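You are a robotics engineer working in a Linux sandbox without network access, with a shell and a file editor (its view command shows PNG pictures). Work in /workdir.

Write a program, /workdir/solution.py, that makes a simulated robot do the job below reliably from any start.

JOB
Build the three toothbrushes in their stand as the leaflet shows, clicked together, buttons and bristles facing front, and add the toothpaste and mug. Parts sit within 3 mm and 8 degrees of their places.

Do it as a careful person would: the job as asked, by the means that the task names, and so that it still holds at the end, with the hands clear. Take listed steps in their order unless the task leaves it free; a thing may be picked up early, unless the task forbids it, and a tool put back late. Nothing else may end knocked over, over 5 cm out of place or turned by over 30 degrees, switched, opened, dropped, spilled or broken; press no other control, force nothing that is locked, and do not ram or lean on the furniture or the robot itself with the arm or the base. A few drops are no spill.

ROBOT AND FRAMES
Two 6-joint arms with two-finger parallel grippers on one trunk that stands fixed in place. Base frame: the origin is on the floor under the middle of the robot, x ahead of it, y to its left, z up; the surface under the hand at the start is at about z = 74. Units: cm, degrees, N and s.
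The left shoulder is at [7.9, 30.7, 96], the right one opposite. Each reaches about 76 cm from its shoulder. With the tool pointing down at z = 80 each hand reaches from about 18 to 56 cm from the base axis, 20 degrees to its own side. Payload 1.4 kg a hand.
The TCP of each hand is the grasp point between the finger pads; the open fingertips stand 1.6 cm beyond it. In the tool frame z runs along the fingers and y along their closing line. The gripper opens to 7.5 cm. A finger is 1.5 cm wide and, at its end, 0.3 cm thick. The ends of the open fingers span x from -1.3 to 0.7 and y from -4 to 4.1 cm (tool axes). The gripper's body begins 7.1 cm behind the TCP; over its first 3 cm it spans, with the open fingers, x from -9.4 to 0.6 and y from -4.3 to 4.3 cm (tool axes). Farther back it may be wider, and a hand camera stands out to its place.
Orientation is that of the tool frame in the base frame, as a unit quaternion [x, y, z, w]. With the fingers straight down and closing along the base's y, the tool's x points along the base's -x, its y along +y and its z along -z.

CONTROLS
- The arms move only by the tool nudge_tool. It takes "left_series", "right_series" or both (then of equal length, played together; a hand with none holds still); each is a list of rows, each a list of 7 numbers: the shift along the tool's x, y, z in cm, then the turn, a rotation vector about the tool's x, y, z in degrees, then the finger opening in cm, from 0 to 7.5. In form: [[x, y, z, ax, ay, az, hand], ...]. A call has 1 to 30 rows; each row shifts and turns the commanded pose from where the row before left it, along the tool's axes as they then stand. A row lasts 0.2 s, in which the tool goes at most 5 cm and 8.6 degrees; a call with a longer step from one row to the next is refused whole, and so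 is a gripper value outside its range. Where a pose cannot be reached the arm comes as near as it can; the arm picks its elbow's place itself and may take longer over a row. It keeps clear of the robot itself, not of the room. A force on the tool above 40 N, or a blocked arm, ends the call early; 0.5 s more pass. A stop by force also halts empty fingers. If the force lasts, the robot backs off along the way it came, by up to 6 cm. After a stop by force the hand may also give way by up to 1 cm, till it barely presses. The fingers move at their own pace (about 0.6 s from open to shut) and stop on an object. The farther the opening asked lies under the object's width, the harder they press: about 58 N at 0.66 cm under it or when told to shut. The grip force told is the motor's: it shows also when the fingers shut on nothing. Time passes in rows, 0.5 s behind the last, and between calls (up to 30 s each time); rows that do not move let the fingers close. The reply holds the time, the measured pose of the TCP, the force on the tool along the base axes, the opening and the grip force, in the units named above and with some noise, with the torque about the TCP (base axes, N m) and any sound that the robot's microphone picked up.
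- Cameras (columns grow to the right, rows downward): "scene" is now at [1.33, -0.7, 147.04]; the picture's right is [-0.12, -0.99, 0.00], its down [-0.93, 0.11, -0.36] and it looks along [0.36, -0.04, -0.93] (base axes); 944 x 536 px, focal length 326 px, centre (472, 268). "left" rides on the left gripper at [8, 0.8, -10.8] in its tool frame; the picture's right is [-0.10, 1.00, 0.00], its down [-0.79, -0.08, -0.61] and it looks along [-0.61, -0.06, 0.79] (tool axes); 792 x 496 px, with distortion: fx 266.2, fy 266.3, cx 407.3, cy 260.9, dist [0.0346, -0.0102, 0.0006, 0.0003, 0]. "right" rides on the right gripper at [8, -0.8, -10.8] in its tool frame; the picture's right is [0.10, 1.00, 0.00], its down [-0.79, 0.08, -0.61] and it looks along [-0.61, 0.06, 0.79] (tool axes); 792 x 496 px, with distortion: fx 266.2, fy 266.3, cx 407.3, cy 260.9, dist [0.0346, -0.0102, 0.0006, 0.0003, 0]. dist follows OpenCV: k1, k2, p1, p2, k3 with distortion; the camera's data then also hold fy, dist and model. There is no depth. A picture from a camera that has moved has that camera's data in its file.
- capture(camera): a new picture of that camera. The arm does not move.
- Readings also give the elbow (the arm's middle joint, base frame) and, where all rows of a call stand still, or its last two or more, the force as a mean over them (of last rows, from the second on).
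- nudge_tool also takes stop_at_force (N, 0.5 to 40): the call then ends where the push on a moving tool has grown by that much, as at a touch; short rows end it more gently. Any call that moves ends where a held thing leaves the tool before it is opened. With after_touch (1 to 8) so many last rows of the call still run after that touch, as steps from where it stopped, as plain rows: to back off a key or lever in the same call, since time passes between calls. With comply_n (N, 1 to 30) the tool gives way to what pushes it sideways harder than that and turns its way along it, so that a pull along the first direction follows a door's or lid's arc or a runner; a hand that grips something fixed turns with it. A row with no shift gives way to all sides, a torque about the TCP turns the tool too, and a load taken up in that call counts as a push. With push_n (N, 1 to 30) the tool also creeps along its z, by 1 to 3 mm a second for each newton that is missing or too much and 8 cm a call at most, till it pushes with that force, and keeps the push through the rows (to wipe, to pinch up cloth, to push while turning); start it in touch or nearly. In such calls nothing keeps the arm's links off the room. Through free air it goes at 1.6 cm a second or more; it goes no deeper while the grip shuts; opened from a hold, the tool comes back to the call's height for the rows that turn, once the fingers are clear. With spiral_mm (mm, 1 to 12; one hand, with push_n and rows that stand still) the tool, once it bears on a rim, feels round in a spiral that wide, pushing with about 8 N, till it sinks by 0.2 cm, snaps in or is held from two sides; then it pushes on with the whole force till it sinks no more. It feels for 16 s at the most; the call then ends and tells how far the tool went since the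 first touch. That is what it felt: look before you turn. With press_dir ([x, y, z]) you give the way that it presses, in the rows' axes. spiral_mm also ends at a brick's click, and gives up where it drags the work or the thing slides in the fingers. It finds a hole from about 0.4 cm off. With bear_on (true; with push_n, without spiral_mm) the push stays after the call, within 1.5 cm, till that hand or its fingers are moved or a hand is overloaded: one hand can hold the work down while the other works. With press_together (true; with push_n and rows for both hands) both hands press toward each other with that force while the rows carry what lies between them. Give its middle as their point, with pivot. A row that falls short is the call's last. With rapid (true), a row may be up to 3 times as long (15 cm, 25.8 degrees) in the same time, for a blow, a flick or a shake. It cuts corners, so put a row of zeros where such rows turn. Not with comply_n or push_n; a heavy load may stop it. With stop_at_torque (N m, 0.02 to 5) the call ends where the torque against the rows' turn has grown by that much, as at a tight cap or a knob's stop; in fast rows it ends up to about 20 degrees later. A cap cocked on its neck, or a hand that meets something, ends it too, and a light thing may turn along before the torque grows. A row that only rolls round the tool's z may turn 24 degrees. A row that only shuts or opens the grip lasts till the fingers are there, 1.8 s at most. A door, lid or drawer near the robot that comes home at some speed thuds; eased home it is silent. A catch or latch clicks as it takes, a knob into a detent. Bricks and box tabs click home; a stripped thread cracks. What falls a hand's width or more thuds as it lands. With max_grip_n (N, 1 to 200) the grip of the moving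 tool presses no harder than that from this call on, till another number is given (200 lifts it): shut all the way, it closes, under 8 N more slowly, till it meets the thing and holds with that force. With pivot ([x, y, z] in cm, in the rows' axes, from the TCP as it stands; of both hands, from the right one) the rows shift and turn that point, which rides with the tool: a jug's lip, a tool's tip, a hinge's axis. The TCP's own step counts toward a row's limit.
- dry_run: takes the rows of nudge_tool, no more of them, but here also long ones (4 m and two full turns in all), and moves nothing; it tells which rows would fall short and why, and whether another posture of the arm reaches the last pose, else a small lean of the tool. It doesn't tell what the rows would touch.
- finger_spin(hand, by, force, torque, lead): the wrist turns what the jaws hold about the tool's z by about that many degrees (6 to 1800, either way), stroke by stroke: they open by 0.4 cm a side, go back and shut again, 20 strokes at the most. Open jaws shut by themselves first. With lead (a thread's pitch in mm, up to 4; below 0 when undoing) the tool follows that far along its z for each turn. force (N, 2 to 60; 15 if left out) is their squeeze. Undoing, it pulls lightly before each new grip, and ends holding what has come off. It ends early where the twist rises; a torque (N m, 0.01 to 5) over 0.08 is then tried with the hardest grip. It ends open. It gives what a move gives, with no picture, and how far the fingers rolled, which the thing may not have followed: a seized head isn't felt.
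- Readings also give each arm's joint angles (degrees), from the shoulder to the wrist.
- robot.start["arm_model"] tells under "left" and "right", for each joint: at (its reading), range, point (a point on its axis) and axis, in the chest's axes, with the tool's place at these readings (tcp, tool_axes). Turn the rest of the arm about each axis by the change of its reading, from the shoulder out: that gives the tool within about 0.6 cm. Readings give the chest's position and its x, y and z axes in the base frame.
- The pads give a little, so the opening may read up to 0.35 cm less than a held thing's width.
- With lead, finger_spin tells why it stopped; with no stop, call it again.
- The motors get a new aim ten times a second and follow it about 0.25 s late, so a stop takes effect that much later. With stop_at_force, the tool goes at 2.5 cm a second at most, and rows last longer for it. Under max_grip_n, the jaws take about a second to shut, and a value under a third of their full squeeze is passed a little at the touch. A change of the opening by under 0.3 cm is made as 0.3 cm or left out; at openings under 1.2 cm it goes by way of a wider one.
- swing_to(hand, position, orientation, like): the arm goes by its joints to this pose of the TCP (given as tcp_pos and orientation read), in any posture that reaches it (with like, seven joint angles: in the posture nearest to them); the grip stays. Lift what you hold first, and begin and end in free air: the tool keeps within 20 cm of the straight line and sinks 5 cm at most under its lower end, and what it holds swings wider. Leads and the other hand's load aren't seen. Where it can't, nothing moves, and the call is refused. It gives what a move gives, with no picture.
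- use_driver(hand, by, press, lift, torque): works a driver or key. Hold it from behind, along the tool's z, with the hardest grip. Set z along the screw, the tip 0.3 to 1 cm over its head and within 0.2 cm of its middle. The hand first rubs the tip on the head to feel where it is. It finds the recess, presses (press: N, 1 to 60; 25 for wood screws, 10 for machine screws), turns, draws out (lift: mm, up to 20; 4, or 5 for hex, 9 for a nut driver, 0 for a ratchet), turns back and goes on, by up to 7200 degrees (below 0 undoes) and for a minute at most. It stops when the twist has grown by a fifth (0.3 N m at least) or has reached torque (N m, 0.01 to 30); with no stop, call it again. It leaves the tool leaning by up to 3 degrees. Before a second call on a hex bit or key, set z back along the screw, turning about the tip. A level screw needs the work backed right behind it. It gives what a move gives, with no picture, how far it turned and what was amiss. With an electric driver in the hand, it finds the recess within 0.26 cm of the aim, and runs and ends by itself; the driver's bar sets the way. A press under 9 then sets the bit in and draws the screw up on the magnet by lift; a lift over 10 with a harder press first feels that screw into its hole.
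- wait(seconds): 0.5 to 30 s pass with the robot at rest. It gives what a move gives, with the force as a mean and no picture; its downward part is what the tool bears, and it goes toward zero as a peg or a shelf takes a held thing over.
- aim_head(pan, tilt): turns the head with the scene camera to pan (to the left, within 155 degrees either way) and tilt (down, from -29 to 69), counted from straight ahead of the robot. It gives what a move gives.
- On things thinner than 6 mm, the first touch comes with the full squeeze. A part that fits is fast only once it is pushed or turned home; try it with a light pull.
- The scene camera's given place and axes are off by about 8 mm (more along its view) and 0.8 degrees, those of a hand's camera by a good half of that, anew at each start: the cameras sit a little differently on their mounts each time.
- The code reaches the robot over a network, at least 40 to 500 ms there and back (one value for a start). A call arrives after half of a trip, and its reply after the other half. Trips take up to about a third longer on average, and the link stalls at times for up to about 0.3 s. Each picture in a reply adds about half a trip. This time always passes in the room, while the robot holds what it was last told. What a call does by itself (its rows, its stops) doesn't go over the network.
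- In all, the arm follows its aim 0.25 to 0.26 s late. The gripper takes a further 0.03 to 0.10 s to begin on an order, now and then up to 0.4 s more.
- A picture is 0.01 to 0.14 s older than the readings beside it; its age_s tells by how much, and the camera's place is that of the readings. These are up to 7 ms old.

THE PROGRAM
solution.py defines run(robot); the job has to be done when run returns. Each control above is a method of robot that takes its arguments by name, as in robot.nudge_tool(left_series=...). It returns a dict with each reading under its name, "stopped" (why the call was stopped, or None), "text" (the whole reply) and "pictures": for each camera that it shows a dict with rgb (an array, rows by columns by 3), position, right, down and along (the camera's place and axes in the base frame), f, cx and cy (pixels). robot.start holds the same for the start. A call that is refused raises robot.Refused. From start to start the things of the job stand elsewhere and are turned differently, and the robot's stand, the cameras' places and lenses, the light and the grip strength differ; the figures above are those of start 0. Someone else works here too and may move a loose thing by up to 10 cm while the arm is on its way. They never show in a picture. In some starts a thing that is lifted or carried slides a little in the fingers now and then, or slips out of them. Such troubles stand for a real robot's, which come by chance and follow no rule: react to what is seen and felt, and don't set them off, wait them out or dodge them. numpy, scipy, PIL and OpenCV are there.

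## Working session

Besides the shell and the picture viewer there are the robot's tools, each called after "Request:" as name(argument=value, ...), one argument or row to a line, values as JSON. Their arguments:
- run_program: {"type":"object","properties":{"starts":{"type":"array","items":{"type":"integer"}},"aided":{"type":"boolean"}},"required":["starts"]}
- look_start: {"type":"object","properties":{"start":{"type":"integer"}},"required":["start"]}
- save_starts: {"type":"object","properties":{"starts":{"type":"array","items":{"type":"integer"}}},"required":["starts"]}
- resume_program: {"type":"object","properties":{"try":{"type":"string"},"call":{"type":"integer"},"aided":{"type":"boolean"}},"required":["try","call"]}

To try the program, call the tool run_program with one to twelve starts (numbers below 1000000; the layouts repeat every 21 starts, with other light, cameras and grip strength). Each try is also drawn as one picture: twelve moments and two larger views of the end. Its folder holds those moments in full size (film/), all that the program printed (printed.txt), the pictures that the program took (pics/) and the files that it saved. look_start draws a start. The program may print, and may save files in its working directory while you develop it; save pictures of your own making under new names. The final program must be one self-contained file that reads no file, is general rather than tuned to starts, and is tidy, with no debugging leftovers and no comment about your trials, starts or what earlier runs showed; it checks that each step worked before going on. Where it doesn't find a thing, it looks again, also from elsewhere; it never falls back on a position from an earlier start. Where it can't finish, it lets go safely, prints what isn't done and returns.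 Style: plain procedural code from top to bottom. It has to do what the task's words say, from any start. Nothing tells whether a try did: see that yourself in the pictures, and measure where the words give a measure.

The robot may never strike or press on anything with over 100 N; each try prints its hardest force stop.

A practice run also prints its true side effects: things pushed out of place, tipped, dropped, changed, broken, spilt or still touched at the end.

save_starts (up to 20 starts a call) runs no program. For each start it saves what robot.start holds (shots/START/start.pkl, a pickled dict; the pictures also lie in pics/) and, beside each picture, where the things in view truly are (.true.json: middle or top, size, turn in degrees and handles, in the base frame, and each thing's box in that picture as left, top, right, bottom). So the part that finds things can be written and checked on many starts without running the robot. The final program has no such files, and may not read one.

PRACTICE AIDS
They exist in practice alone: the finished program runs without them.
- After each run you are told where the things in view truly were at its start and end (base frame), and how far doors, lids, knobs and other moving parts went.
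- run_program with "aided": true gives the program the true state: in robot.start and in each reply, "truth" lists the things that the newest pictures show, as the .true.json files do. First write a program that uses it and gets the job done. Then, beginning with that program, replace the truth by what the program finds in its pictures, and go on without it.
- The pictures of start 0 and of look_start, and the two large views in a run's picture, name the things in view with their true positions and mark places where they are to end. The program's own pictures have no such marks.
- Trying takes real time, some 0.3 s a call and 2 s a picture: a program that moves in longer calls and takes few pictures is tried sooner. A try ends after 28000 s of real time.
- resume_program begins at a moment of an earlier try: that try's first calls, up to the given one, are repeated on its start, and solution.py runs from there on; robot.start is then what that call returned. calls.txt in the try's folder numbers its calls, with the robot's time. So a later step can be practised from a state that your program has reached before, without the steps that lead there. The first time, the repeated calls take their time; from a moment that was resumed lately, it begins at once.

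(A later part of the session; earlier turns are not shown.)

```bash
cd /workdir/dev; cat src/60_plan.py src/61_legs.py src/70_sight.py
```

```text
# ---------------------------------------------------------------- planning

def hand_balls(opening):
    """Balls (x, y, z, radius) that fill the hand and its camera, in the tool frame."""
    balls = []
    for z, back, thickness, count in ((1.3, -1.0, 0.6, 2), (0.4, -1.7, 0.6, 3), (-0.6, -2.5, 0.7, 3),
                                      (-1.8, -3.8, 1.2, 4), (-3.2, -5.2, 2.0, 4), (-4.7, -6.8, 2.5, 4),
                                      (-6.3, -8.5, 2.7, 5)):
        for share in np.linspace(0, 1, count):
            radius = max(thickness * (1 - 0.45 * share) / 2, 0.3)
            x = (0.55 - radius) * (1 - share) + (back + radius) * share
            balls += [(x, side * (opening / 2 + radius), z, radius) for side in (1, -1)]
    balls += [(x, y, -8.8, 1.9) for x in (-7.8, -5.5, -3.3, -1.0) for y in (-3.1, -1, 1, 3.1)]
    balls += [(-4.4, 0, z, 3.4) for z in (-12.5, -16, -19.5)]
    return np.array(balls + [(8, 0, -10.9, 2.3), (5.5, 0, -12, 1.6), (3, 0, -12.8, 1.5), (0.5, 0, -13, 1.5)])


def load_balls(arm):
    thing, held = arm["load"]
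    x, y, length, radius = SIZES[thing["kind"]]
    radius += max(x, y)
    heights = np.linspace(radius * 0.6, length - radius * 0.6, 7)
    return np.c_[carry(held, np.outer(heights, [0, 0, 1])), np.full(7, radius)]


def clearance(arm, joints, balls, things):
    """For each set of joint readings, how far the arm stays from the table, the robot and the things."""
    elbow, knuckle, wrist, tool = base_error(arm, arm["model"]) @ links(arm["hand"], joints + arm["model"][:6])
    limbs = [knuckle + share * (elbow - knuckle) for share in (0, 0.2, 0.4)] + [(knuckle + wrist) / 2]
    points = np.concatenate([carry(tool @ motion(arm["model"][12:]), balls[:, :3]),
                             np.stack(limbs, 1)[..., :3, 3]], axis=1)
    gaps = np.minimum(points[..., 2] - TABLE, norm(points[..., :2], axis=-1) - TRUNK_RADIUS)
    for thing in things:
        gaps = np.minimum(gaps, gap_to(thing, points))
    chest = norm(wrist[:, :3, 3] - np.clip(wrist[:, :3, 3], [6, -30, 92], [6, 30, 92]), axis=1) - CHEST_ROOM
    return np.minimum((gaps - np.r_[balls[:, 3], [4.5] * 4]).min(1), chest)


def raised(joints, degrees):
    """The arm swung up from the shoulder, the hand keeping its pitch as far as it can."""
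    return np.clip(joints + degrees * np.array([0, -1, 0, 1, 0, 0]), JOINT_RANGE[0] + 2, JOINT_RANGE[1] - 2)


def route(world, arm, goal, opening):
    """The corners of the lowest way to a set of joint readings that keeps clear of everything."""
    balls = hand_balls(max(opening, arm["width"]))
    things = others(world)
    if arm["load"]:
        balls, things = np.r_[balls, load_balls(arm)], others(world, arm["load"][0])
    lifts = (0, 4, 8, 13, 19, 26, 34, 44)
    best = (-np.inf, None)
    for first, last in sorted(((a, b) for a in lifts for b in lifts), key=sum):
        corners = [raised(arm["joints"], first), raised(goal, last), goal]
        path = np.r_[[arm["joints"]], fill_in(arm["hand"], [arm["joints"], *corners], 1.5)]
        gaps = clearance(arm, path, balls, things)
        places = links(arm["hand"], path)[3][:, :3, 3]
        wanted = np.minimum(gaps[0] + 0.3 * norm(places[:, :2] - places[0, :2], axis=1),
                            gaps[-1] + 0.3 * norm(places[:, :2] - places[-1, :2], axis=1))
        spare = (gaps - np.minimum(wanted, 3.0)).min()
        if spare > -0.4:
            return corners
        if spare > best[0]:
            best = (spare, corners)
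    return best[1]
def grip_width(thing, turn):
    """How wide a part is between the fingers when the hand comes at it from this turn."""
    return thing["width"] + (thing["kind"] == "tube") * 3.2 * abs(np.sin(np.radians(turn)))


def standing_grips(thing):
    """The ways to hold a standing part, in its own frame.

    Each has a turn (the hand's heading from the part's x axis), a pitch, the tool's pose, a pose
    clear of the part to come from and an opening. A flat hand holds with its very tips,
    and a brush head higher up, to keep off the table.
    """
    _, _, height, radius = SIZES[thing["kind"]]
    turns = {"tube": (0, 180, 90, -90), "head": (-90, 90)}.get(thing["kind"], range(-180, 180, 15))
    turn, pitch = np.reshape(np.meshgrid(turns, PITCHES), (2, -1))
    level = thing["grip"] + (thing["kind"] == "head") * 1.6 * ramp(pitch, 54, 62)
    tool = hand_pose(np.outer(level, [0, 0, 1]), turn, pitch) @ shift(np.outer(ramp(pitch, 44, 54), [0, 0, -0.9]))
    clear = np.where(pitch[:, None, None] < 50, lifted(tool, height - thing["grip"] + 2.8),
                     lifted(tool, 1.5) @ shift([0, 0, -radius - 3.5]))
    return dict(turn=turn, pitch=pitch, tool=tool, clear=clear, opening=np.minimum(grip_width(thing, turn) + 1.8, 7.3))


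def base_of(world, thing):
    """The part that a part goes into or onto, or None."""
    return next((other for other in world["parts"]
                 if other["kind"] == GOES_ON.get(thing["kind"]) and other["hole"] == thing["hole"]), None)


def grip_costs(world, thing, poses, grips, rise, left_out=None):
    """How awkward it is to hold a part at poses and lift it, by (pose, arm, grip); infinite if impossible."""
    tools, things = poses[:, None] @ grips["tool"], others(world, thing, left_out)
    pitches = np.degrees(np.arcsin(-tools[..., 2, 0]))
    costs = np.full((len(poses), 2, len(grips["tool"])), np.inf)
    for number, arm in enumerate(world["arms"].values()):
        joints, clear = joints_for(arm, tools), joints_for(arm, poses[:, None] @ grips["clear"])
        room = np.min([joint_room(joints), joint_room(clear), joint_room(joints_for(arm, lifted(tools, rise)))], 0)
        gaps = np.full(room.shape, -1.0)
        for opening in set(grips["opening"]):
            chosen, balls = (room > 3) & (grips["opening"] == opening), hand_balls(opening)
            gaps[chosen] = np.minimum(clearance(arm, joints[chosen], balls, things),
                                      clearance(arm, clear[chosen], balls, things) - 0.4)
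        cost = (3 * np.maximum(1.3 - gaps, 0) ** 2 + 3 * np.maximum(1 - room / 16, 0) ** 2
                + ((pitches - 20) / 28) ** 2 + (joints[..., 4] / 70) ** 2 + (joints[..., 5] / 130) ** 2)
        costs[:, number] = np.where(gaps > 0.1, cost, np.inf)
    return costs


def seat_of(world, thing):
    """The pose in which a part is to end."""
    hole = {"mug": MUG_HOLE, "tube": TUBE_HOLE}.get(thing["kind"]) or BRUSH_HOLES[thing["hole"]]
    return world["stand"]["pose"] @ shift([*hole, thing["home"]])


def free_spots(world, thing):
    """Places on the table where a part can be set down, well away from everything."""
    places = table_grid((26, 63), (-48, 49), 6.0).reshape(-1, 3)
    gaps = np.min([gap_to(other, places + [0, 0, 0.5]) for other in others(world, thing)], axis=0)
    return places[on_table(world, places, 6) & (gaps > SIZES[thing["kind"]][3] + 3.5)]


def end_costs(world, thing, grips):
    """The costs of the grips where a part stands and at its seat, and the turns it may have there."""
    spins = spin(2, np.arange(0, 360, TURN_PERIOD.get(thing["kind"], 15)))
    goals = lifted(seat_of(world, thing), thing["release"] - thing["home"]) @ spins
    take = grip_costs(world, thing, thing["pose"][None], grips, 2.5)[0]
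    for leg in thing["misses"]:
        unlike = (wrap(grips["turn"] - leg["turn"]) / 40) ** 2 + ((grips["pitch"] - leg["pitch"]) / 15) ** 2
        take[list(SIDE).index(leg["arm"]["hand"])] += 3 * np.exp(-unlike)
    put = grip_costs(world, thing, goals, grips, thing["hover"] + 0.8 - thing["release"], base_of(world, thing))
    return take, put, spins


def cheapest(world, total, grips):
    """The leg with the least of costs given by (goal, arm, grip), or None."""
    goal, arm, grip = np.unravel_index(total.argmin(), total.shape)
    if np.isinf(total.min()):
        return None
    return dict({name: values[grip] for name, values in grips.items()},
                arm=list(world["arms"].values())[arm], goal=goal, cost=total.min())


def plan_leg(world, thing):
    """The next carry of a standing part: to its seat, or to a spot for a new grip. None if there is no way."""
    grips = standing_grips(thing)
    take, put, spins = end_costs(world, thing, grips)
    spots = upright(free_spots(world, thing)[:, None], np.arange(0, 360, 15)).reshape(-1, 4, 4)
    if (take + put).min() > take.min() + put.min() + RELAY_COST and len(spots):
        rest = grip_costs(world, thing, spots, grips, 2.5)
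        onward = put.min(0)
        for _ in range(2):
            stay = (rest + onward).min((1, 2), keepdims=True) + RELAY_COST
            onward = np.minimum(onward, (rest + stay).min(0))
        put = np.r_[put, rest + stay]
    leg = cheapest(world, take + put, grips)
    if leg and leg["goal"] < len(spins):
        return dict(leg, spin=spins[leg["goal"]], spot=None)
    return leg and dict(leg, spot=spots[leg["goal"] - len(spins)])


def best_order(world, parts):
    """The cost and the order in which standing parts are least in each other's way."""
    options = [(np.inf if parts else 0, [])]
    for thing in parts:
        take, put, _ = end_costs(world, thing, standing_grips(thing))
        cost = min((take + put).min(), take.min() + put.min() + 1.5 * RELAY_COST, 100)
        pose, thing["pose"] = thing["pose"], seat_of(world, thing)
        later, order = best_order(world, [other for other in parts if other is not thing])
        thing["pose"] = pose
        options.append((cost + later, [thing, *order]))
    return min(options, key=lambda option: option[0])
# ---------------------------------------------------------------- the hands' cameras

def travel(world, arm, goal, opening=None, settle=False):
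    """Moves to a set of joint readings, over whatever is in the way."""
    opening = arm["opening"] if opening is None else opening
    if arm["adrift"]:
        anchor(arm)
    return glide(arm, route(world, arm, goal, opening), 3.0 if arm["load"] else 4.0, opening, settle)


def park(world, arm):
    if abs(arm["joints"] - PARKED[arm["hand"]]).max() > 4:
        travel(world, arm, PARKED[arm["hand"]])


def look(arm):
    """A picture of a hand's camera, placed by the arm's model."""
    picture = arm["robot"].capture(camera=arm["hand"])["pictures"][arm["hand"]]
    arm["joints"] = solve_joints(arm["hand"], camera_pose(picture) @ inv(arm["told_mount"]))
    view = make_view(picture, tool_at(arm) @ arm["mount"])
    view.update(wood=arm["wood"], tool=tool_at(arm), hand=[(tool_at(arm), hand_shape(arm["width"]))])
    return view


def camera_spread(arm, joints):
    """How unsure the model leaves the camera's pose, along the camera's axes."""
    camera = tool_at(arm, joints) @ arm["mount"]
    rows = slopes(lambda model: step_between(camera, tool_at(arm, joints, model) @ arm["mount"]), arm["model"])[1]
    return np.sqrt(((rows @ arm["doubt"]) * rows).sum(-1))


def see_stand(world, arm, view, blockers=()):
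    """Fits the stand to a hand's picture. Each good fit is kept for the arm's model."""
    stand = world["stand"]
    blockers = [*view["hand"], *blockers, *as_blockers(thing for thing in world["parts"] if thing["pose"] is not None)]
    spread = 1.5 * camera_spread(arm, arm["joints"]) + np.repeat([0.3, 0.5], 3)
    search = spread[:2].max() + np.radians(spread[3:5].max()) * norm(stand["pose"][:3, 3] - view["pose"][:3, 3])
    best = dict(share=0)
    for depth, roll in ((0, 0), (0, 1), (0, -1), (1, 0), (-1, 0), (1, 1), (-1, -1), (1, -1), (-1, 1)):
        guess = view["pose"] @ motion(spread * [0, 0, depth, 0, 0, roll]) @ inv(view["pose"]) @ stand["pose"]
        seen = fit(view, stand["shape"], guess, spread, search, blockers, view["pose"])
        best = max(best, seen, key=lambda result: result["share"])
        if best["share"] > 0.72:
            break
    if best["share"] < 0.5 or best["count"] < 40:
        return None
    scatter = inv(best["firm"] + np.diag(0.1 / spread ** 2)) + np.diag(np.repeat([0.06, 0.12], 3) ** 2)
    camera = stand["pose"] @ inv(best["pose"]) @ view["pose"]
    arm["sights"].append((arm["joints"], camera, np.linalg.cholesky(inv(scatter)).T))
    return best["pose"]


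def refit_model(arm):
    """Fits the arm's errors to all the pictures of the stand that its camera has taken."""
    joints, cameras, weights = map(np.array, zip(*arm["sights"]))

    def misses(model):
        steps = step_between(cameras, tool_at(arm, joints, model) @ arm["mount"])
        return np.r_[np.einsum("nij,nj->ni", weights, steps).ravel(), model / MODEL_SPREAD]

    solution = least_squares(misses, arm["model"], loss="soft_l1", f_scale=2)
    arm["model"], arm["doubt"] = solution.x, inv(solution.jac.T @ solution.jac)


def refit_mount(arm, views):
    """Finds where the camera sits on the hand, from the fingers in its pictures."""
    for search in (1.3, 0):
        firm, pull = np.diag([6.0] * 3), 6.0 * (arm["mount"] - arm["told_mount"])[:3, 3]
        for view in views:
            seen = fit(dict(view, pose=arm["mount"]), view["hand"][0][1], np.eye(4), [1] * 3 + [0.001] * 3, search)
            if seen["share"] > 0.7:
                firm, pull = firm + seen["firm"][:3, :3], pull + seen["firm"][:3, :3] @ seen["pose"][:3, 3]
        arm["mount"] = shift(-np.linalg.solve(firm, pull)) @ arm["mount"]


def outlooks(arm, target, points):
    """Joint readings, over the arm's part of the table, at which its camera has the points in view."""
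    side = SIDE[arm["hand"]]
    heading, reach, height, turn, pitch = np.reshape(np.meshgrid(
        range(-60, 21, 16), (26, 34, 42, 50, 58), (88, 94, 100, 106), (-40, -20, 0, 20, 40), (0, 15, 30, 45)), (5, -1))
    angle = np.radians(side * heading)
    places = np.c_[ARM_BASE[arm["hand"]][:2] + reach[:, None] * np.c_[np.cos(angle), np.sin(angle)], height]
    tools = hand_pose(places, np.degrees(np.arctan2(*(target[:2] - places[:, :2]).T[::-1])) + turn, pitch)
    local = carry(inv(tools @ arm["mount"]), points)
    across, down = np.moveaxis(local[..., :2] / np.maximum(local[..., 2:], 0.01), -1, 0)
    in_view = (abs(across) < 1.2) & (down > -0.8) & (down < -0.05 + 0.3 * np.maximum(abs(across) - 0.3, 0))
    joints = joints_for(arm, tools)
    chosen = (joint_room(joints) > 12) & (abs(joints[:, 0]) < 62) & (in_view.mean(1) > 0.75)
    return joints[chosen], norm(local[chosen], axis=-1).mean(1)


def calibrate(world, arm):
    """Looks at the stand from several sides, to learn where this arm's hand and camera truly are."""
    stand, views, woods = world["stand"]["pose"], [], []
    points = carry(stand, box(np.linspace(-16, 16, 5), (-4, 4), (STAND_TOP,)))
    for number in range(12):
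        joints, distances = outlooks(arm, stand[:3, 3], points)
        spread = camera_spread(arm, joints)
        doubt = norm(spread * np.repeat([1, 0.25], 3), axis=1)
        spare = clearance(arm, joints, hand_balls(7.5), others(world)) - 2.5 - 1.5 * doubt
        worth = np.log(doubt) - distances / (50 if arm["sights"] else 10) + 3 * np.minimum(spare, 0)
        for view in views:
            worth -= np.exp(-(norm(joints - view["joints"], axis=1) / 25) ** 2)
        travel(world, arm, joints[worth.argmax()], (5.5, 2.5)[number % 2])
        view = look(arm)
        woods.append(wood_colour(view))
        view["joints"], view["wood"] = arm["joints"], np.nanmedian(woods, axis=0)
        arm["wood"] = view["wood"]
        views.append(view)
        if see_stand(world, arm, view) is not None:
            refit_model(arm)
        if len(arm["sights"]) >= 7:
            break
    if len(arm["sights"]) < 4:
        return False
    refit_mount(arm, views)
    refit_model(arm)
    return True
```

```bash
cd /workdir/dev; cat src/75_survey.py src/80_work.py src/90_run.py
```

```text
# ---------------------------------------------------------------- keeping track of things

def arm_shape(arm):
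    """A generous hull of an arm, as a blocker of the head's view."""
    elbow, knuckle, wrist, _ = base_error(arm, arm["model"]) @ links(arm["hand"], arm["joints"] + arm["model"][:6])
    cube, tool = box(*[(-5, 5)] * 3), tool_at(arm)
    spots = [ARM_BASE[arm["hand"]], elbow[:3, 3], knuckle[:3, 3], wrist[:3, 3], carry(tool, [[-4.4, 0, -10]])[0]]
    hulls = [np.r_[start + cube, end + cube] for start, end in zip(spots, spots[1:])]
    hulls.append(carry(tool, np.r_[box((-2, 2), (-5, 5), (2.5,)), box((-10, 12), (-6, 6), (-14, -7))]))
    return np.eye(4), [solid(points, None, False) for points in hulls]


def move_slab(world, slab, pose):
    """Gives the stand or the board a new pose, along with the parts on it."""
    for thing in world["parts"]:
        if thing["pose"] is not None and thing[{"stand": "placed", "board": "pegged"}[slab["kind"]]]:
            thing["pose"] = pose @ inv(slab["pose"]) @ thing["pose"]
    slab["pose"] = pose


def gone(world, view, thing, blockers):
    """Whether the head's picture has a thing's place in plain view, and the thing isn't there."""
    whole = outline(view, thing["shape"], thing["pose"], (), 1.5)
    line = outline(view, thing["shape"], thing["pose"], [*blockers, *as_blockers(others(world, thing))], 1.5)
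    if len(line["points"]) < max(8, 0.7 * len(whole["points"])):
        return False
    return sweep(view, line, 4, 1, 1.2)[1] < 0.22


def relocate(world, view, thing, blockers):
    """Looks for a part that isn't where it was."""
    pose = find_loose(world, view, thing, blockers)
    if pose is not None:
        thing.update(pose=pose, placed=False, pegged=False)
    return pose is not None


def survey(world):
    """Checks with the head's camera that everything is still in its place. Returns whether it is."""
    view, arms = scene_view(world), list(world["arms"].values())
    blockers = [arm_shape(arm) for arm in arms]
    held = [arm["load"][0] for arm in arms if arm["load"]]
    lost = [thing for thing in others(world, world["leaflet"], *held)
            if not thing["placed"] and gone(world, view, thing, blockers)]
    if not lost:
        return True
    for arm in arms:
        park(world, arm)
    view, blockers = scene_view(world), [arm_shape(arm) for arm in arms]
    for thing in lost:
        if thing["kind"] in PARTS:
            if gone(world, view, thing, blockers):
                relocate(world, view, thing, blockers)
        elif (pose := find_slab(view, thing, others(world, thing, *world["parts"]))) is not None:
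            if thing["kind"] == "block":
                thing["pose"] = pose
            else:
                turn = wrap(yaw_of(pose) - yaw_of(thing["pose"]), 180)
                move_slab(world, thing, upright(pose[:3, 3], yaw_of(thing["pose"]) + turn))
    return False


def search(world, missing):
    """Looks for parts whose place is unknown: with the head, then with the hands from several sides."""
    arms = list(world["arms"].values())
    for arm in arms:
        park(world, arm)
    view, blockers = scene_view(world), [arm_shape(arm) for arm in arms]
    missing = [thing for thing in missing if not relocate(world, view, thing, blockers)]
    for arm in arms:
        for x, y, turn in ((46, 46, -35), (44, 2, 35), (30, 30, -75), (52, 22, 0)):
            if not missing:
                break
            side = SIDE[arm["hand"]]
            travel(world, arm, joints_for(arm, hand_pose([x, side * y, TABLE + 27], side * turn, 10)), 7.5)
            view = look(arm)
            missing = [thing for thing in missing if not relocate(world, view, thing, view["hand"])]
        park(world, arm)
# ---------------------------------------------------------------- taking a part

def see_part(world, view, thing, search):
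    """Fits a part that stands or lies near its known pose to a hand's picture. Returns whether it is there."""
    blockers = [*view["hand"], *as_blockers(others(world, thing))]
    yaw = thing["yaw_doubt"] if thing["kind"] in TURN_PERIOD else 0.01
    spread = np.array([search / 3, search / 3, 0.12, 0.3, 0.3, yaw])
    starts = [(0, 0), (0, search), (-1.5 * yaw, search), (1.5 * yaw, search)][:4 if yaw > 5 else 2]
    seen = max((fit(view, thing["shape"], thing["pose"] @ spin(2, turn), spread, reach, blockers) for turn, reach in starts),
               key=lambda result: result["share"])
    if seen["share"] < 0.55 or not shows_colour(view, thing, seen):
        return False
    thing.update(pose=seen["pose"], yaw_doubt=min(yaw, 1 + 2 * inv(seen["firm"] + np.diag(spread ** -2))[5, 5] ** 0.5))
    return True


def shows_colour(view, thing, seen):
    """Whether a part's colour fills the outline that was fitted for it."""
    line = seen["line"]
    inner = (line["pixels"] - 3 * line["normals"])[line["colours"] == thing["colour"]]
    return len(inner) > 0 and likeness(sample(view["rgb"], inner[None]), thing["colour"], view["wood"]).mean() > 0.3


def see_board(world, view):
    """Sharpens the board's turn, which its parts share."""
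    board = world["board"]
    seen = fit(view, board["shape"], board["pose"], [0.7, 0.7, 0.2, 0.3, 0.3, 2], 1.5,
               [*view["hand"], *as_blockers(others(world, board))])
    if seen["share"] > 0.5 and seen["count"] > 50:
        board["pose"] = upright([*seen["pose"][:2, 3], TABLE], yaw_of(seen["pose"]))
        for thing in world["parts"]:
            if thing["pegged"] and thing["pose"] is not None:
                pegs = [board["pose"] @ shift([x, y, BOARD_TOP]) for x in (-6.5, 0, 6.5) for y in PEG_ROWS.values()]
                peg = min(pegs, key=lambda pose: norm(pose[:3, 3] - thing["pose"][:3, 3]))
                thing["pose"] = peg @ spin(2, 180 * round((yaw_of(thing["pose"]) - yaw_of(peg)) / 180))


def pinch_height(held):
    """How far over its foot a part is between the finger pads."""
    return carry(inv(held), [[0, 0, 0.4]])[0, 2]


def see_load(arm, view, blockers=()):
    """Measures how a part sits in the hand. Returns its pose in the tool frame, or None if it isn't there."""
    thing, held = arm["load"]
    if arm["width"] < 0.4:
        return None
    blockers = [*view["hand"], (view["tool"], shadow_shape(arm["width"])), *blockers]
    frame = view["tool"] @ held @ shift([0, 0, pinch_height(held)]) @ spin(2, yaw_of(inv(held) @ spin(2, 90)) - 90)
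    yaw = 1 if thing["kind"] in ("motor", "tube") else 0.01
    firm, loose = (fit(view, thing["shape"], view["tool"] @ held, spread, search, blockers, frame) for spread, search in
                   (([0.05, 0.15, 0.06, 2, 0.4, yaw], 0.6), ([0.1, 0.15, 0.6, 2, 3, yaw], 1.5)))
    seen = loose if loose["share"] > firm["share"] + 0.1 else firm
    return inv(view["tool"]) @ (seen["pose"] if seen["share"] > 0.4 else view["tool"] @ held)


def take(world, thing, leg):
    """Grips a part and lifts it. Returns whether it is in the hand."""
    arm, expected = leg["arm"], thing["pose"]
    travel(world, arm, joints_for(arm, expected @ leg["clear"]), leg["opening"], settle=True)
    view = look(arm)
    if thing["pegged"]:
        see_board(world, view)
    if not see_part(world, view, thing, 2.0):
        if not relocate(world, view, thing, view["hand"]):
            thing["pose"] = None
        return False
    if norm(thing["pose"][:3, 3] - expected[:3, 3]) > 2:
        return False
    way = [thing["pose"] @ leg["clear"]]
    for _ in range(3):
        slide(arm, [*way, thing["pose"] @ leg["tool"]])
        view, way = look(arm), []
        there = see_part(world, view, thing, 0.6)
        miss = step_between(thing["pose"] @ leg["tool"], view["tool"])
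        if not there or (norm(miss[:3]) < 0.25 and norm(miss[3:]) < 3):
            break
    if there:
        set_fingers(arm, 0, thing["force"])
        if abs(arm["width"] + 0.1 - grip_width(thing, leg["turn"])) < 0.45:
            held = inv(view["tool"]) @ thing["pose"]
            arm["load"] = (thing, shift([0, -carry(held, [[0, 0, pinch_height(held)]])[0, 1], 0]) @ held)
            thing["pegged"] = False
            slide(arm, [lifted(tool_at(arm), 2.5)], 1.0, False)
            held = see_load(arm, look(arm))
            if held is not None:
                arm["load"] = (thing, held)
                return True
            thing["pose"] = None
    let_go(arm, leg)
    return False


def let_go(arm, leg):
    """Opens the fingers and draws the hand clear of the part."""
    tool = tool_at(arm)
    play(arm, [arm["aim"]] * 3, leg["opening"])
    if arm["adrift"]:
        play(arm, arm["aim"] + tremor(np.linspace(3, 0, 7)))
        arm["lag"] = arm["aim"] - arm["joints"]
    arm["load"] = None
    slide(arm, [tool, tool @ inv(leg["tool"]) @ leg["clear"]], 1.5, False)


# ---------------------------------------------------------------- putting a part in its place

def see_seat(world, arm, view):
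    """Where the held part's seat is as a hand's picture shows it, by the stand and the part below; or None."""
    thing, held = arm["load"]
    stand, base, seat = world["stand"], base_of(world, thing), seat_of(world, thing)
    blockers = [*view["hand"], (view["tool"] @ held, thing["shape"])]
    frame, spread = shift(carry(seat, [[0, 0, thing["rim"] - thing["home"]]])[0]), np.array([0.3, 0.3, 0.2, 0.3, 0.3, 0.4])
    seen = fit(view, stand["shape"], stand["pose"], spread, 1.0, [*blockers, *as_blockers(others(world, thing, stand))], frame)
    error = np.eye(4)
    if seen["share"] > 0.55:
        error, spread = seen["pose"] @ inv(stand["pose"]), narrowed(spread, seen)
    if base is not None:
        pose = error @ seat_of(world, base)
        below = fit(view, base["shape"], pose, np.hypot(spread, [0.1, 0.1, 0.03, 0.3, 0.3, 1.5]), 0.3 + 2 * spread[:2].max(),
                    [*blockers, *as_blockers(others(world, thing, base))], error @ frame)
        if below["share"] > 0.45:
            return shift(((below["pose"] @ inv(pose) - np.eye(4)) @ error @ frame)[:3, 3]) @ error @ seat
    return error @ seat if seen["share"] > 0.55 else None


def foot_over(arm, seat):
    """The held part's foot beside its seat's axis (x, y) and over the table (z)."""
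    thing, held = arm["load"]
    return (inv(seat) @ tool_at(arm) @ held)[:3, 3] + [0, 0, thing["home"]]


def tool_for(arm, seat, height):
    """The tool's pose that has the held part's foot on its seat's axis at a height over the table."""
    thing, held = arm["load"]
    return seat @ shift([0, 0, height - thing["home"]]) @ inv(held)


def line_up(world, arm, turn):
    """Brings the held part close over its seat. Returns the seat's pose, or None if part or stand are gone."""
    thing, seats = arm["load"][0], []
    for number in range(2):
        view = look(arm)
        held = see_load(arm, view, as_blockers(other for other in world["parts"] if other["placed"]))
        if held is None:
            return None
        arm["load"] = (thing, held)
        seat = see_seat(world, arm, view)
        if seat is None:
            return None
        seats.append(seat @ turn)
        if number == 0:
            slide(arm, [tool_for(arm, seats[0], thing["hover"])])
    return seats[1] @ motion(0.4 * step_between(seats[1], seats[0]))


def press_home(arm, seat):
    """Pushes the held part straight down, harder each time, until it snaps in. Returns whether it did.

    A brush head that sinks all the way under a light push is beside its shaft, not on it.
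    """
    thing = arm["load"][0]
    home, newton = joints_for(arm, tool_for(arm, seat, thing["home"])) + arm["lag"], give(arm, 1)
    text = play(arm, np.linspace(arm["aim"], home + 3 * newton, 7)[1:])["text"]
    beside = thing["kind"] == "head" and foot_over(arm, seat)[2] < thing["home"] + 0.55
    for push in PUSHES:
        if "snap" in text or beside:
            break
        forces = np.linspace(3, push, 5)
        text = play(arm, home + np.outer([*forces, *forces[::-1]], newton), rapid=True)["text"]
    if not arm["adrift"]:
        play(arm, np.linspace(arm["aim"], home, 4)[1:])
    return "snap" in text


def feel_in(arm, seat, offsets):
    """Lowers the held part at one spot after another. Returns the seat's pose where it goes in, or None."""
    thing = arm["load"][0]
    heading = spin(2, yaw_of(tool_at(arm) @ FINGERS_DOWN))
    for offset in offsets:
        guess = shift(heading[:3, :2] @ offset) @ seat
        slide(arm, [lifted(tool_at(arm), thing["hover"] - foot_over(arm, seat)[2]), tool_for(arm, guess, thing["hover"])])
        sink(arm, tool_for(arm, guess, thing["rim"] - 0.3), 1.5)
        foot = foot_over(arm, seat)
        if foot[2] < thing["rim"] - 0.3 and norm(foot[:2]) < 0.8:
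            return seat @ shift([*foot[:2] / 2, 0])
    return None


def insert(world, thing, leg):
    """Carries the held part to its seat and puts it in. Returns whether it is home."""
    arm = leg["arm"]
    travel(world, arm, joints_for(arm, tool_for(arm, seat_of(world, thing) @ leg["spin"], thing["hover"] + 1.3)), settle=True)
    for offsets in FEELS:
        seat = line_up(world, arm, leg["spin"])
        if seat is None:
            return False
        found = feel_in(arm, seat, offsets)
        if found is not None and thing["kind"] in PEG_ROWS:
            if press_home(arm, found):
                return True
        elif found is not None:
            sink(arm, tool_for(arm, found, thing["release"]), 0.5)
            if foot_over(arm, seat)[2] < thing["release"] + 0.55:
                return True
        slide(arm, [lifted(tool_at(arm), thing["hover"] + 1 - foot_over(arm, seat)[2])], 1.0)
        if arm["adrift"]:
            anchor(arm)
    return False


def set_down(world, arm, spot):
    """Stands the held part on the table."""
    thing, held = arm["load"]
    travel(world, arm, joints_for(arm, lifted(spot, 2.0) @ inv(held)), settle=True)
    held = see_load(arm, look(arm))
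    if held is None:
        return False
    slide(arm, [lifted(spot, 0.6) @ inv(held)])
    sink(arm, lifted(spot, -0.25) @ inv(held))
    pose = tool_at(arm) @ held
    thing.update(pose=upright([*pose[:2, 3], TABLE], yaw_of(pose)), yaw_doubt=2)
    return True


def spare_spot(world, thing, leg):
    """A free spot on the table that the hand reaches with its present grip, or None."""
    spots = upright(free_spots(world, thing)[:, None], np.arange(0, 360, 15)).reshape(-1, 4, 4)
    grip = {name: np.array([leg[name]]) for name in ("tool", "clear", "opening")}
    costs = grip_costs(world, thing, spots, grip, 2.5)[:, list(SIDE).index(leg["arm"]["hand"]), 0]
    costs += norm(spots[:, :3, 3] - tool_at(leg["arm"])[:3, 3], axis=1) / 20
    return spots[costs.argmin()] if np.isfinite(costs).any() else None


def do_leg(world, thing, leg):
    """Takes a part and brings it to its seat or to a spot on the table."""
    arm, stand = leg["arm"], world["stand"]
    for other in world["arms"].values():
        if other is not arm:
            park(world, other)
    if not take(world, thing, leg):
        thing["misses"].append(leg)
        return
    survey(world)
    if leg["spot"] is not None:
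        down = set_down(world, arm, leg["spot"])
    else:
        thing["placed"] = False
        down = insert(world, thing, leg)
        move_slab(world, stand, upright([*stand["pose"][:2, 3], TABLE], yaw_of(stand["pose"])))
        if down:
            thing.update(placed=True, pose=seat_of(world, thing) @ leg["spin"])
        elif arm["width"] > 0.4:
            thing["misses"].append(leg)
            down = set_down(world, arm, spare_spot(world, thing, leg))
    let_go(arm, leg)
    if not down:
        thing["pose"] = None
# ---------------------------------------------------------------- the job

def run(robot):
    world = new_world(robot)
    world["arms"] = {hand: new_arm(robot, hand) for hand in SIDE}
    for hand, arm in world["arms"].items():
        glide(arm, [PARKED[hand]])
    robot.aim_head(pan=0, tilt=55)
    first_survey(world, scene_view(world))
    for arm in world["arms"].values():
        calibrate(world, arm)
        park(world, arm)
    for kinds in STEPS:
        while True:
            survey(world)
            todo = [thing for thing in world["parts"] if thing["kind"] in kinds and not thing["placed"] and thing["tries"] < 6
                    and (base_of(world, thing) or dict(placed=True))["placed"]]
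            missing = [thing for thing in world["parts"] if thing["pose"] is None and thing["tries"] < 6]
            if missing:
                search(world, missing)
                for thing in missing:
                    thing["tries"] += 3 * (thing["pose"] is None)
            if not todo:
                break
            for thing in todo:
                if thing["pose"] is not None and tilt_of(thing["pose"]) > 45:
                    thing["tries"] = 9
            todo = [thing for thing in todo if thing["pose"] is not None and thing["tries"] < 6]
            if not todo:
                continue
            thing = best_order(world, todo)[1][0]
            leg = plan_leg(world, thing)
            thing["tries"] += 1 if leg else 9
            if leg:
                do_leg(world, thing, leg)
    for arm in world["arms"].values():
        park(world, arm)
    print("not done:", [(thing["kind"], thing["colour"]) for thing in world["parts"] if not thing["placed"]])
```

```bash
cd /workdir/dev; cat log.py hooks.py restore.py x5.py lg.py dv.py; ls /workdir /workdir/runs 2>/dev/null | head -80
```

```text
# ---- development logging
import pickle as _pk, time as _tm, sys as _sys, traceback as _tb
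np.set_printoptions(precision=2,suppress=True,linewidth=200)
LOG=[];TRUTH=[None];_F=open('notes.txt','w');_T0=_tm.time()
def note(*a): print(*a,file=_F,flush=True)
class Spy:
    def __init__(s,r): s.r=r;s.start=r.start;s.Refused=r.Refused;s.n=0;s.k=-1
    def __getattr__(s,k):
        f=getattr(s.r,k)
        def g(**kw):
            r=f(**kw);s.n+=1
            if k=='capture':
                s.k+=1;TRUTH[0]=r.get('truth');s.pic=r['pictures'][kw['camera']]
                if kw['camera']=='scene' and not hasattr(s,'saved') and TRUTH[0]: s.saved=1;_pk.dump(dict(pic=s.pic,truth=TRUTH[0]),open('scene.pkl','wb'))
            else:
                s.last=r
                extra=[l for l in r['text'].split('\n') if l and not l.startswith(('t:','stops so far','left_','right_','chest','head','left joints','right joints'))]
                if extra or r['stopped']: note('   #',s.n,'TEXT',extra,r['stopped'])
            return r
        return g
_look=look
def look(arm):
    q=arm['joints'];v=_look(arm);R=arm['robot'];fr=_sys._getframe(1)
    LOG.append(dict(n=R.n,k=R.k,where=fr.f_code.co_name,hand=arm['hand'],pic={k:x for k,x in R.pic.items() if k!='rgb'},truth=TRUTH[0],read=q,
       arm={k:arm[k] for k in('hand','joints','aim','lag','width','opening','mount','told_mount','model','doubt','wood')},extra=dict(table=W[0].get('table'),scene_error=W[0]['scene_error'],state=[(t['pegged'],t['yaw_doubt']) for t in W[0]['things']]),load=arm['load'] and (arm['load'][0]['kind'],arm['load'][0]['colour'],arm['load'][1].copy()),
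       things=[(t['kind'],t['colour'],None if t['pose'] is None else t['pose'].copy(),t['placed']) for t in W[0]['things']],fits=[]))
    v['n']=R.n;return v
_fit=fit
def fit(view,shape,pose,spread,search=0.0,blockers=(),frame=None):
    r=_fit(view,shape,pose,spread,search,blockers,frame)
    if LOG and view.get('n')==LOG[-1]['n']: LOG[-1]['fits'].append(dict(by=_sys._getframe(1).f_code.co_name,prior=pose,**{k:r[k] for k in('pose','share','count','found','blur') if k in r},**({'line':dict(pixels=r['line']['pixels'].astype(np.float32))} if 'line' in r else {})))
    return r
W=[None];_nw=new_world
def new_world(robot): W[0]=_nw(robot);return W[0]
_run=run
def run(robot):
    try: _run(Spy(robot))
    except Exception: note(_tb.format_exc());print(_tb.format_exc()[-600:])
    finally:
        note('real',round(_tm.time()-_T0),'cpu',round(_tm.process_time()));_pk.dump(LOG,open('log.pkl','wb'))
# ---- development hooks
NAMES={'sleeve':'battery sleeve','battery':'toothbrush battery','motor':'motor unit','head':'brush head','tube':'toothpaste tube','mug':'tooth mug'}
TS=[None]
def tr(kind,p):
    T=TRUTH[0] or [];s=[t for t in T if t['name']=='toothbrush stand'];c=[t for t in T if t['name']==NAMES[kind]]
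    if s: TS[0]=upright([*s[0]['centre'][:2],74],s[0]['yaw'])
    if not c or TS[0] is None or p is None: return ''
    S=W[0]['stand']['pose'];p=TS[0]@inv(upright([*S[:2,3],74],yaw_of(S)))@p;mid=carry(p,[[0,0,SIZES[kind][2]/2]])[0]
    t=min(c,key=lambda t:norm(t['centre']-mid))
    return f"|true {t['centre']-mid} z{t['foot_top_z'][0]} t{t['tilt']}"+(f" y{wrap(t['yaw']-yaw_of(p),TURN_PERIOD[kind]):.0f}" if kind in TURN_PERIOD else '')
def nm(t): return t['kind']+'.'+t.get('hole',t['colour'])[0]
def sh(k=1): return ' '.join(f"{f['share']:.2f}" for f in LOG[-1]['fits'][-k:])
def hook(name,after=None,before=None):
    f=globals()[name]
    def g(*a,**k):
        b=before(*a) if before else None;r=f(*a,**k)
        if after: after(r,b,*a)
        return r
    globals()[name]=g
R=lambda:W[0]['robot']
hook('do_leg',lambda r,b,w,t,l:note('  END placed',t['placed']),lambda w,t,l:note('==',nm(t),l['arm']['hand'],'turn',l['turn'],'pitch',l['pitch'],f"cost {l['cost']:.1f}",'relay '+str(l['spot'][:2,3]) if l['spot'] is not None else '','call',R().n))
hook('see_part',lambda r,b,w,v,t,s:note('  see',R().n,r,sh(),step_between(b,t['pose'])[[0,1,2,5]],tr(t['kind'],t['pose'])),lambda w,v,t,s:t['pose'])
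hook('see_board',lambda r,b,w,v:note('  board',sh(),step_between(b,w['board']['pose'])[[0,1,5]]),lambda w,v:w['board']['pose'])
def _sl(r,b,a,v,*_):
    t,h=a['load']
    if r is None: return note('  LOAD GONE',R().n,a['width']) 
    F=upright([0,0,0],yaw_of(v['tool']@FINGERS_DOWN))[:3,:3].T
    note('  load',R().n,'w',a['width'],sh(2),'foot',F@(v['tool']@r-v['tool']@h)[:3,3],'rot',F@(v['tool']@h)[:3,:3]@step_between(h,r)[3:],tr(t['kind'],v['tool']@r))
hook('see_load',_sl)
hook('see_seat',lambda r,b,w,a,v:note('  seat',sh(1+(base_of(w,a['load'][0]) is not None)),None if r is None else f"stand {(w['stand']['pose']-b)[:3,3]} base {(r-seat_of(w,a['load'][0]))[:2,3]} foot {foot_over(a,r)-[0,0,a['load'][0]['rim']]}"),lambda w,a,v:w['stand']['pose'])
def _sk(r,b,a,t,*s):
    F=upright([0,0,0],yaw_of(t@FINGERS_DOWN))[:3,:3].T;th=a['load'][0];S=seat_of(W[0],th)
    rel=lambda T:F@((T@a['load'][1])[:3,3]-S[:3,3])+[0,0,th['home']-th['rim']]
    if norm(rel(t)[:2])>3: return note('  SINK',R().n,'short',(tool_at(a)-t)[:3,3])
    x=''
    if PEEK and th['kind']=='head':
        q=a['joints'];look(a);a['joints']=q
        x=[(k['name'][:5],k['centre'],k['foot_top_z'][0],k['tilt'],k['yaw']) for k in TRUTH[0] or [] if k['name'] in ('motor unit','brush head') and norm(np.array(k['centre'][:2])-S[:2,3])<2.5]
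    note('  SINK',R().n,*s,'aim',rel(t),'from',rel(b),'end',rel(tool_at(a)),x)
PEEK=False;FINAL=True
hook('sink',_sk,lambda a,*_:tool_at(a))
hook('press_home',lambda r,b,a,s:note('  PRESS',r,'calls',R().n-b,'foot',foot_over(a,s)),lambda a,s:R().n)
hook('relocate',lambda r,b,w,v,t,*_:note('  RELOCATE',R().n,nm(t),r,None if t['pose'] is None else f"{t['pose'][:3,3]} tilt {tilt_of(t['pose']):.0f}",tr(t['kind'],t['pose'])))
hook('gone',lambda r,b,w,v,t,*_:r and note('  GONE',R().n,nm(t)))
hook('search',None,lambda w,m:note('  SEARCH',[nm(t) for t in m]))
hook('take',lambda r,b,w,t,l:r or note('  TAKE FAILED width',l['arm']['width']))
hook('calibrate',lambda r,b,w,a:note('calibrated',a['hand'],r,len(a['sights']),R().n))
_run2=run
def run(robot):
    _run2(robot)
    if TRUTH[0] and FINAL:
        r=robot.capture(camera='scene');TRUTH[0]=r['truth']
        for t in W[0]['parts']: note('FINAL',nm(t),t['placed'],tr(t['kind'],seat_of(W[0],t)))
# ---- development: restore the state of an earlier try
def restore(robot,d,n):
    L=_pk.load(open(f'/workdir/runs/{d}/log.pkl','rb'));e=[x for x in L if x['n']==n][0]
    world=new_world(robot);world['arms']={}
    for hand in SIDE:
        x=[x for x in L if x['hand']==hand and x['n']<=n][-1]
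        arm=dict(dict(lag=np.zeros(6)),**x['arm'],robot=robot,sights=[],load=None)
        if hand!=e['hand']: arm.update(joints=read_joints(hand,robot.start),aim=PARKED[hand])
        world['arms'][hand]=arm
    for t,(k,c,p,placed) in zip(world['things'],e['things']): t.update(pose=p,placed=placed,pegged=t['pegged'] and not placed)
    world['table']=np.array([[20,-65],[90,65.]])
    arm=world['arms'][e['hand']]
    if 'extra' in e:
        world.update(table=e['extra']['table'],scene_error=e['extra']['scene_error'])
        for t,(p,y) in zip(world['things'],e['extra']['state']): t.update(pegged=p,yaw_doubt=y)
    if e['load']:
        t=[t for t in world['parts'] if (t['kind'],t['colour'])==e['load'][:2] and not t['placed']][0];t['pegged']=False
        arm['load']=(t,e['load'][2])
    robot.n=n
    return world,arm
CASE=('017_start47',91);FINAL=False
def _run(robot):
    world,arm=restore(robot,*CASE);thing=arm['load'][0]
    v=look(arm);seat=see_seat(world,arm,v)
    found=feel_in(arm,seat,FEELS[0]);start=arm['aim']
    def tell(tag,r):
        T=tool_at(arm);note(tag,'t',r['t'],'F',r['right_wrist_force'],'foot',foot_over(arm,seat),'tilt',round(tilt_of(T@arm['load'][1]),1),'lag',arm['aim']-arm['joints'])
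    home=joints_for(arm,tool_for(arm,found,thing['home']))+arm['lag']
    for prof in ([5,10,15,20,25,30,25,20,15,10,5],[5,10,15,20,25,30,25,20,15,10,5],[5,10,15,20,25,30,35,30,25,20,15,10,5],[5,10,15,20,25,30,35,40,35,30,25,20,15,10,5],
       [5,10,15,20]+[20]*10+[15,10,5],[5,10,15,20,24]+[24]*10+[20,15,10,5],[5,10,15]+[15]*10+[10,5],[5,10,15,17,19,21,23,25,27,29,31,33,35,37,39,41,43,38,33,28,23,18,13,8,5]):
        r=play(arm,[home+give(arm,x) for x in prof]);tell(max(prof),r)
    for prof in ([5,18,30,18,5],[5,20,35,35,20,5],[5,18,31,42,42,31,18,5]):
        r=play(arm,[home+give(arm,x) for x in prof],rapid=True);tell(max(prof),r)
    look(arm);note([(k['name'][:5],k['centre'],k['foot_top_z'][0],k['tilt'],k['yaw']) for k in TRUTH[0] or [] if k['name'] in ('motor unit','toothbrush stand')])
from dv import *
import os
def load(d):
    d=glob.glob(f'/workdir/runs/*{d}*')[-1] if not os.path.isdir(d) else d
    L=pickle.load(open(d+'/log.pkl','rb'))
    for e in L: e['dir']=d
    return L
def view_of(e):
    f=sorted((f for f in glob.glob(e['dir']+'/pics/*.png') if '/000_' not in f),key=lambda f:int(os.path.basename(f).split('_')[0]))[e['k']];rgb=cv2.imread(f)[:,:,::-1]
    a=e['arm'];v=make_view(dict(e['pic'],rgb=rgb),tool_at(a)@a['mount']);v.update(wood=a['wood'],tool=tool_at(a),hand=[(tool_at(a),hand_shape(a['width']))]);return v
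def show(es,cols=6,size=330,pick=lambda e:e['fits'],pad=15):
    sheet([draw(view_of(e),pick(e),pad,size,f"{e['n']} {e['where']} "+' '.join(f"{f['share']:.2f}" for f in pick(e))) for e in es],cols)
import pickle,glob,json,sys,time
from lib import *
np.set_printoptions(precision=2,suppress=True,linewidth=220)
def draw(view,results,pad=20,size=330,tag=''):
    px=np.concatenate([r['line']['pixels'] for r in results if 'line' in r]) if any('line' in r for r in results) else np.array([[300,200],[500,300]])
    c=(px.min(0)+px.max(0))/2;half=(px.max(0)-px.min(0)).max()/2+pad;k=size/2/half
    g=(np.stack(np.meshgrid(np.arange(size),np.arange(size)),-1)-size/2)/k+c
    im=np.ascontiguousarray(cv2.remap(view['rgb'],g.astype(np.float32),None,cv2.INTER_CUBIC).clip(0,255).astype(np.uint8)[:,:,::-1])
    for r in results:
        if 'line' not in r: continue
        for u,f in zip(r['line']['pixels'],r['found']): cv2.circle(im,tuple((((u-c)*k+size/2)*16).astype(int)),12,(0,255,0) if f else (0,0,255),-1,cv2.LINE_AA,4)
    cv2.putText(im,tag,(3,13),0,.45,(255,255,0),1);return im
def sheet(ims,cols=6,name='a.png'):
    ims=list(ims)
    while len(ims)%cols: ims.append(np.zeros_like(ims[0]))
    cv2.imwrite('/workdir/dev/'+name,np.vstack([np.hstack(ims[i:i+cols]) for i in range(0,len(ims),cols)]))
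KIND={'battery sleeve':'sleeve','toothbrush battery':'battery','motor unit':'motor','brush head':'head','toothpaste tube':'tube','tooth mug':'mug','peg board':'board','cell block':'block','toothbrush stand':'stand'}
def tpose(t): return upright([*t['centre'][:2],t['foot_top_z'][0]],t['yaw'])
/workdir:
dev
pics
runs
shots
solution.py
start0

/workdir/runs:
002_start1
004_start0
005_start10
005_start15
005_start4
006_start10
007_start10
008_start14
008_start33
008_start57
009_start14
009_start57
010_start21
010_start22
010_start23
010_start24
010_start25
010_start26
010_start27
010_start28
010_start29
010_start30
010_start31
011_start32
011_start34
011_start38
012_start24
012_start39
013_start24
013_start39
014_start44
014_start46
015_start46
016_start46
017_start44
017_start45
017_start46
017_start47
018_start47
019_start47
020_start47
021_start45
022_start53
022_start55
022_start56
022_start65
```

```bash
cd /workdir/runs/022_start53; ls . film; cat printed.txt | head -20; grep -nE "^==|TEXT|GONE|RELOC|FAILED|SEARCH|PRESS|real|None|FINAL" notes.txt | cut -c1-220
```

```text
.:
calls.txt
film
film.png
log.pkl
notes.txt
pics
printed.txt
solution.py

film:
00_0s.png
01_81s.png
02_134s.png
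03_221s.png
04_352s.png
05_442s.png
06_540s.png
07_621s.png
08_738s.png
09_840s.png
10_856s.png
11_857s.png
not done: [('motor', 'orange'), ('head', 'orange'), ('tube', 'blue')]
3:== sleeve.t left turn 0 pitch 30 cost 2.1  call 35
14:== sleeve.p left turn 30 pitch 20 cost 2.0  call 53
25:== sleeve.o left turn 0 pitch 30 cost 1.9  call 72
36:== battery.t right turn 45 pitch 20 cost 0.0  call 92
47:== battery.o left turn 0 pitch 44 cost 1.6  call 112
60:== battery.p left turn 15 pitch 54 cost 3.1  call 136
71:== motor.t right turn 0 pitch 30 cost 3.9  call 155
75:  TAKE FAILED width 4.25
77:== motor.t right turn 165 pitch 20 cost 5.7 relay [ 50. -48.] call 163
86:== motor.t right turn -120 pitch 20 cost 0.3  call 182
97:   # 203 TEXT ['heard: snap'] None
98:  PRESS True calls 3 foot [-0.08  0.05  4.93]
100:== motor.o right turn 75 pitch 20 cost 5.4 relay [32.  0.] call 207
105:   # 216 TEXT ['stopped in row 5 (right hand): the held thing left the tool; the commanded pose is now the measured one'] stopped in row 5 (right hand): the held thing left the tool; the commanded pose is now the mea
106:  LOAD GONE 217 0.0
108:  SEARCH ['motor.o']
109:  RELOCATE 224 motor.o True [ 40.74 -26.98  75.25] tilt 90 |true [-2.94  0.02  0.75] z74.6 t91 y102
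110:== motor.p right turn 0 pitch 30 cost 2.2  call 224
130:   # 257 TEXT ['heard: snap'] None
131:  PRESS True calls 3 foot [0.17 0.09 4.85]
133:== head.t right turn 90 pitch 20 cost 6.3 relay [ 44. -48.] call 262
141:== head.t right turn -90 pitch 20 cost 0.7  call 278
151:   # 297 TEXT ['heard: snap'] None
152:  PRESS True calls 3 foot [-0.04  0.03 13.33]
154:== head.p right turn 90 pitch 20 cost 7.1 relay [ 44. -48.] call 301
162:== head.p right turn -90 pitch 30 cost 1.0  call 317
171:   # 335 TEXT ['heard: snap'] None
172:  PRESS True calls 3 foot [ 0.11 -0.04 13.36]
174:== mug.y left turn 0 pitch 20 cost 0.0  call 340
185:== tube.b left turn 180 pitch 20 cost 0.2  call 359
189:   # 368 TEXT ['heard: thud', 'stopped in row 19 (left hand): the held thing left the tool; the commanded pose is now the measured one'] stopped in row 19 (left hand): the held thing left the tool; the commanded pose
190:  LOAD GONE 369 0.0
191:   # 372 TEXT ['left hand out of reach, approached as far as the arm can: row 4 (row 4: joint 4 at its end (1 is at the shoulder); short by 0.6 cm and 0.0 degrees)'] None
193:  SEARCH ['tube.b']
194:  RELOCATE 376 tube.b True [36.83  6.42 75.6 ] tilt 90 |true [ 0.46  0.28 -0.3 ] z72.5 t95 y-5
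195:real 822 cpu 77
196:FINAL sleeve.t True |true [-0.12 -0.01  0.  ] z74.8 t0
197:FINAL sleeve.p True |true [-0.01 -0.07  0.  ] z74.8 t0
198:FINAL sleeve.o True |true [ 0.1  -0.04  0.  ] z74.8 t0
199:FINAL battery.t True |true [-2.62 12.29  0.05] z75.2 t0
200:FINAL battery.p True |true [-1.31  6.13  0.05] z75.2 t0
201:FINAL battery.o True |true [ 0.   -0.04  0.05] z75.2 t0
202:FINAL motor.t True |true [-0.12 -0.01  0.  ] z78.8 t0 y-3
203:FINAL motor.p True |true [-0.01 -0.07  0.  ] z78.8 t0 y0
204:FINAL motor.o False |true [ 1.3  -6.24  0.  ] z78.8 t0 y0
205:FINAL head.t True |true [ 0.08 -0.01  0.1 ] z87.3 t0 y2
206:FINAL head.p True |true [0.19 0.03 0.1 ] z87.3 t0 y0
207:FINAL head.o False |true [ 1.5  -6.14  0.1 ] z87.3 t0 y0
208:FINAL mug.y True |true [ 0.1  -0.13 -0.05] z74.8 t0
209:FINAL tube.b False |true [-8.69 -9.7  -5.8 ] z72.5 t95 y87
```

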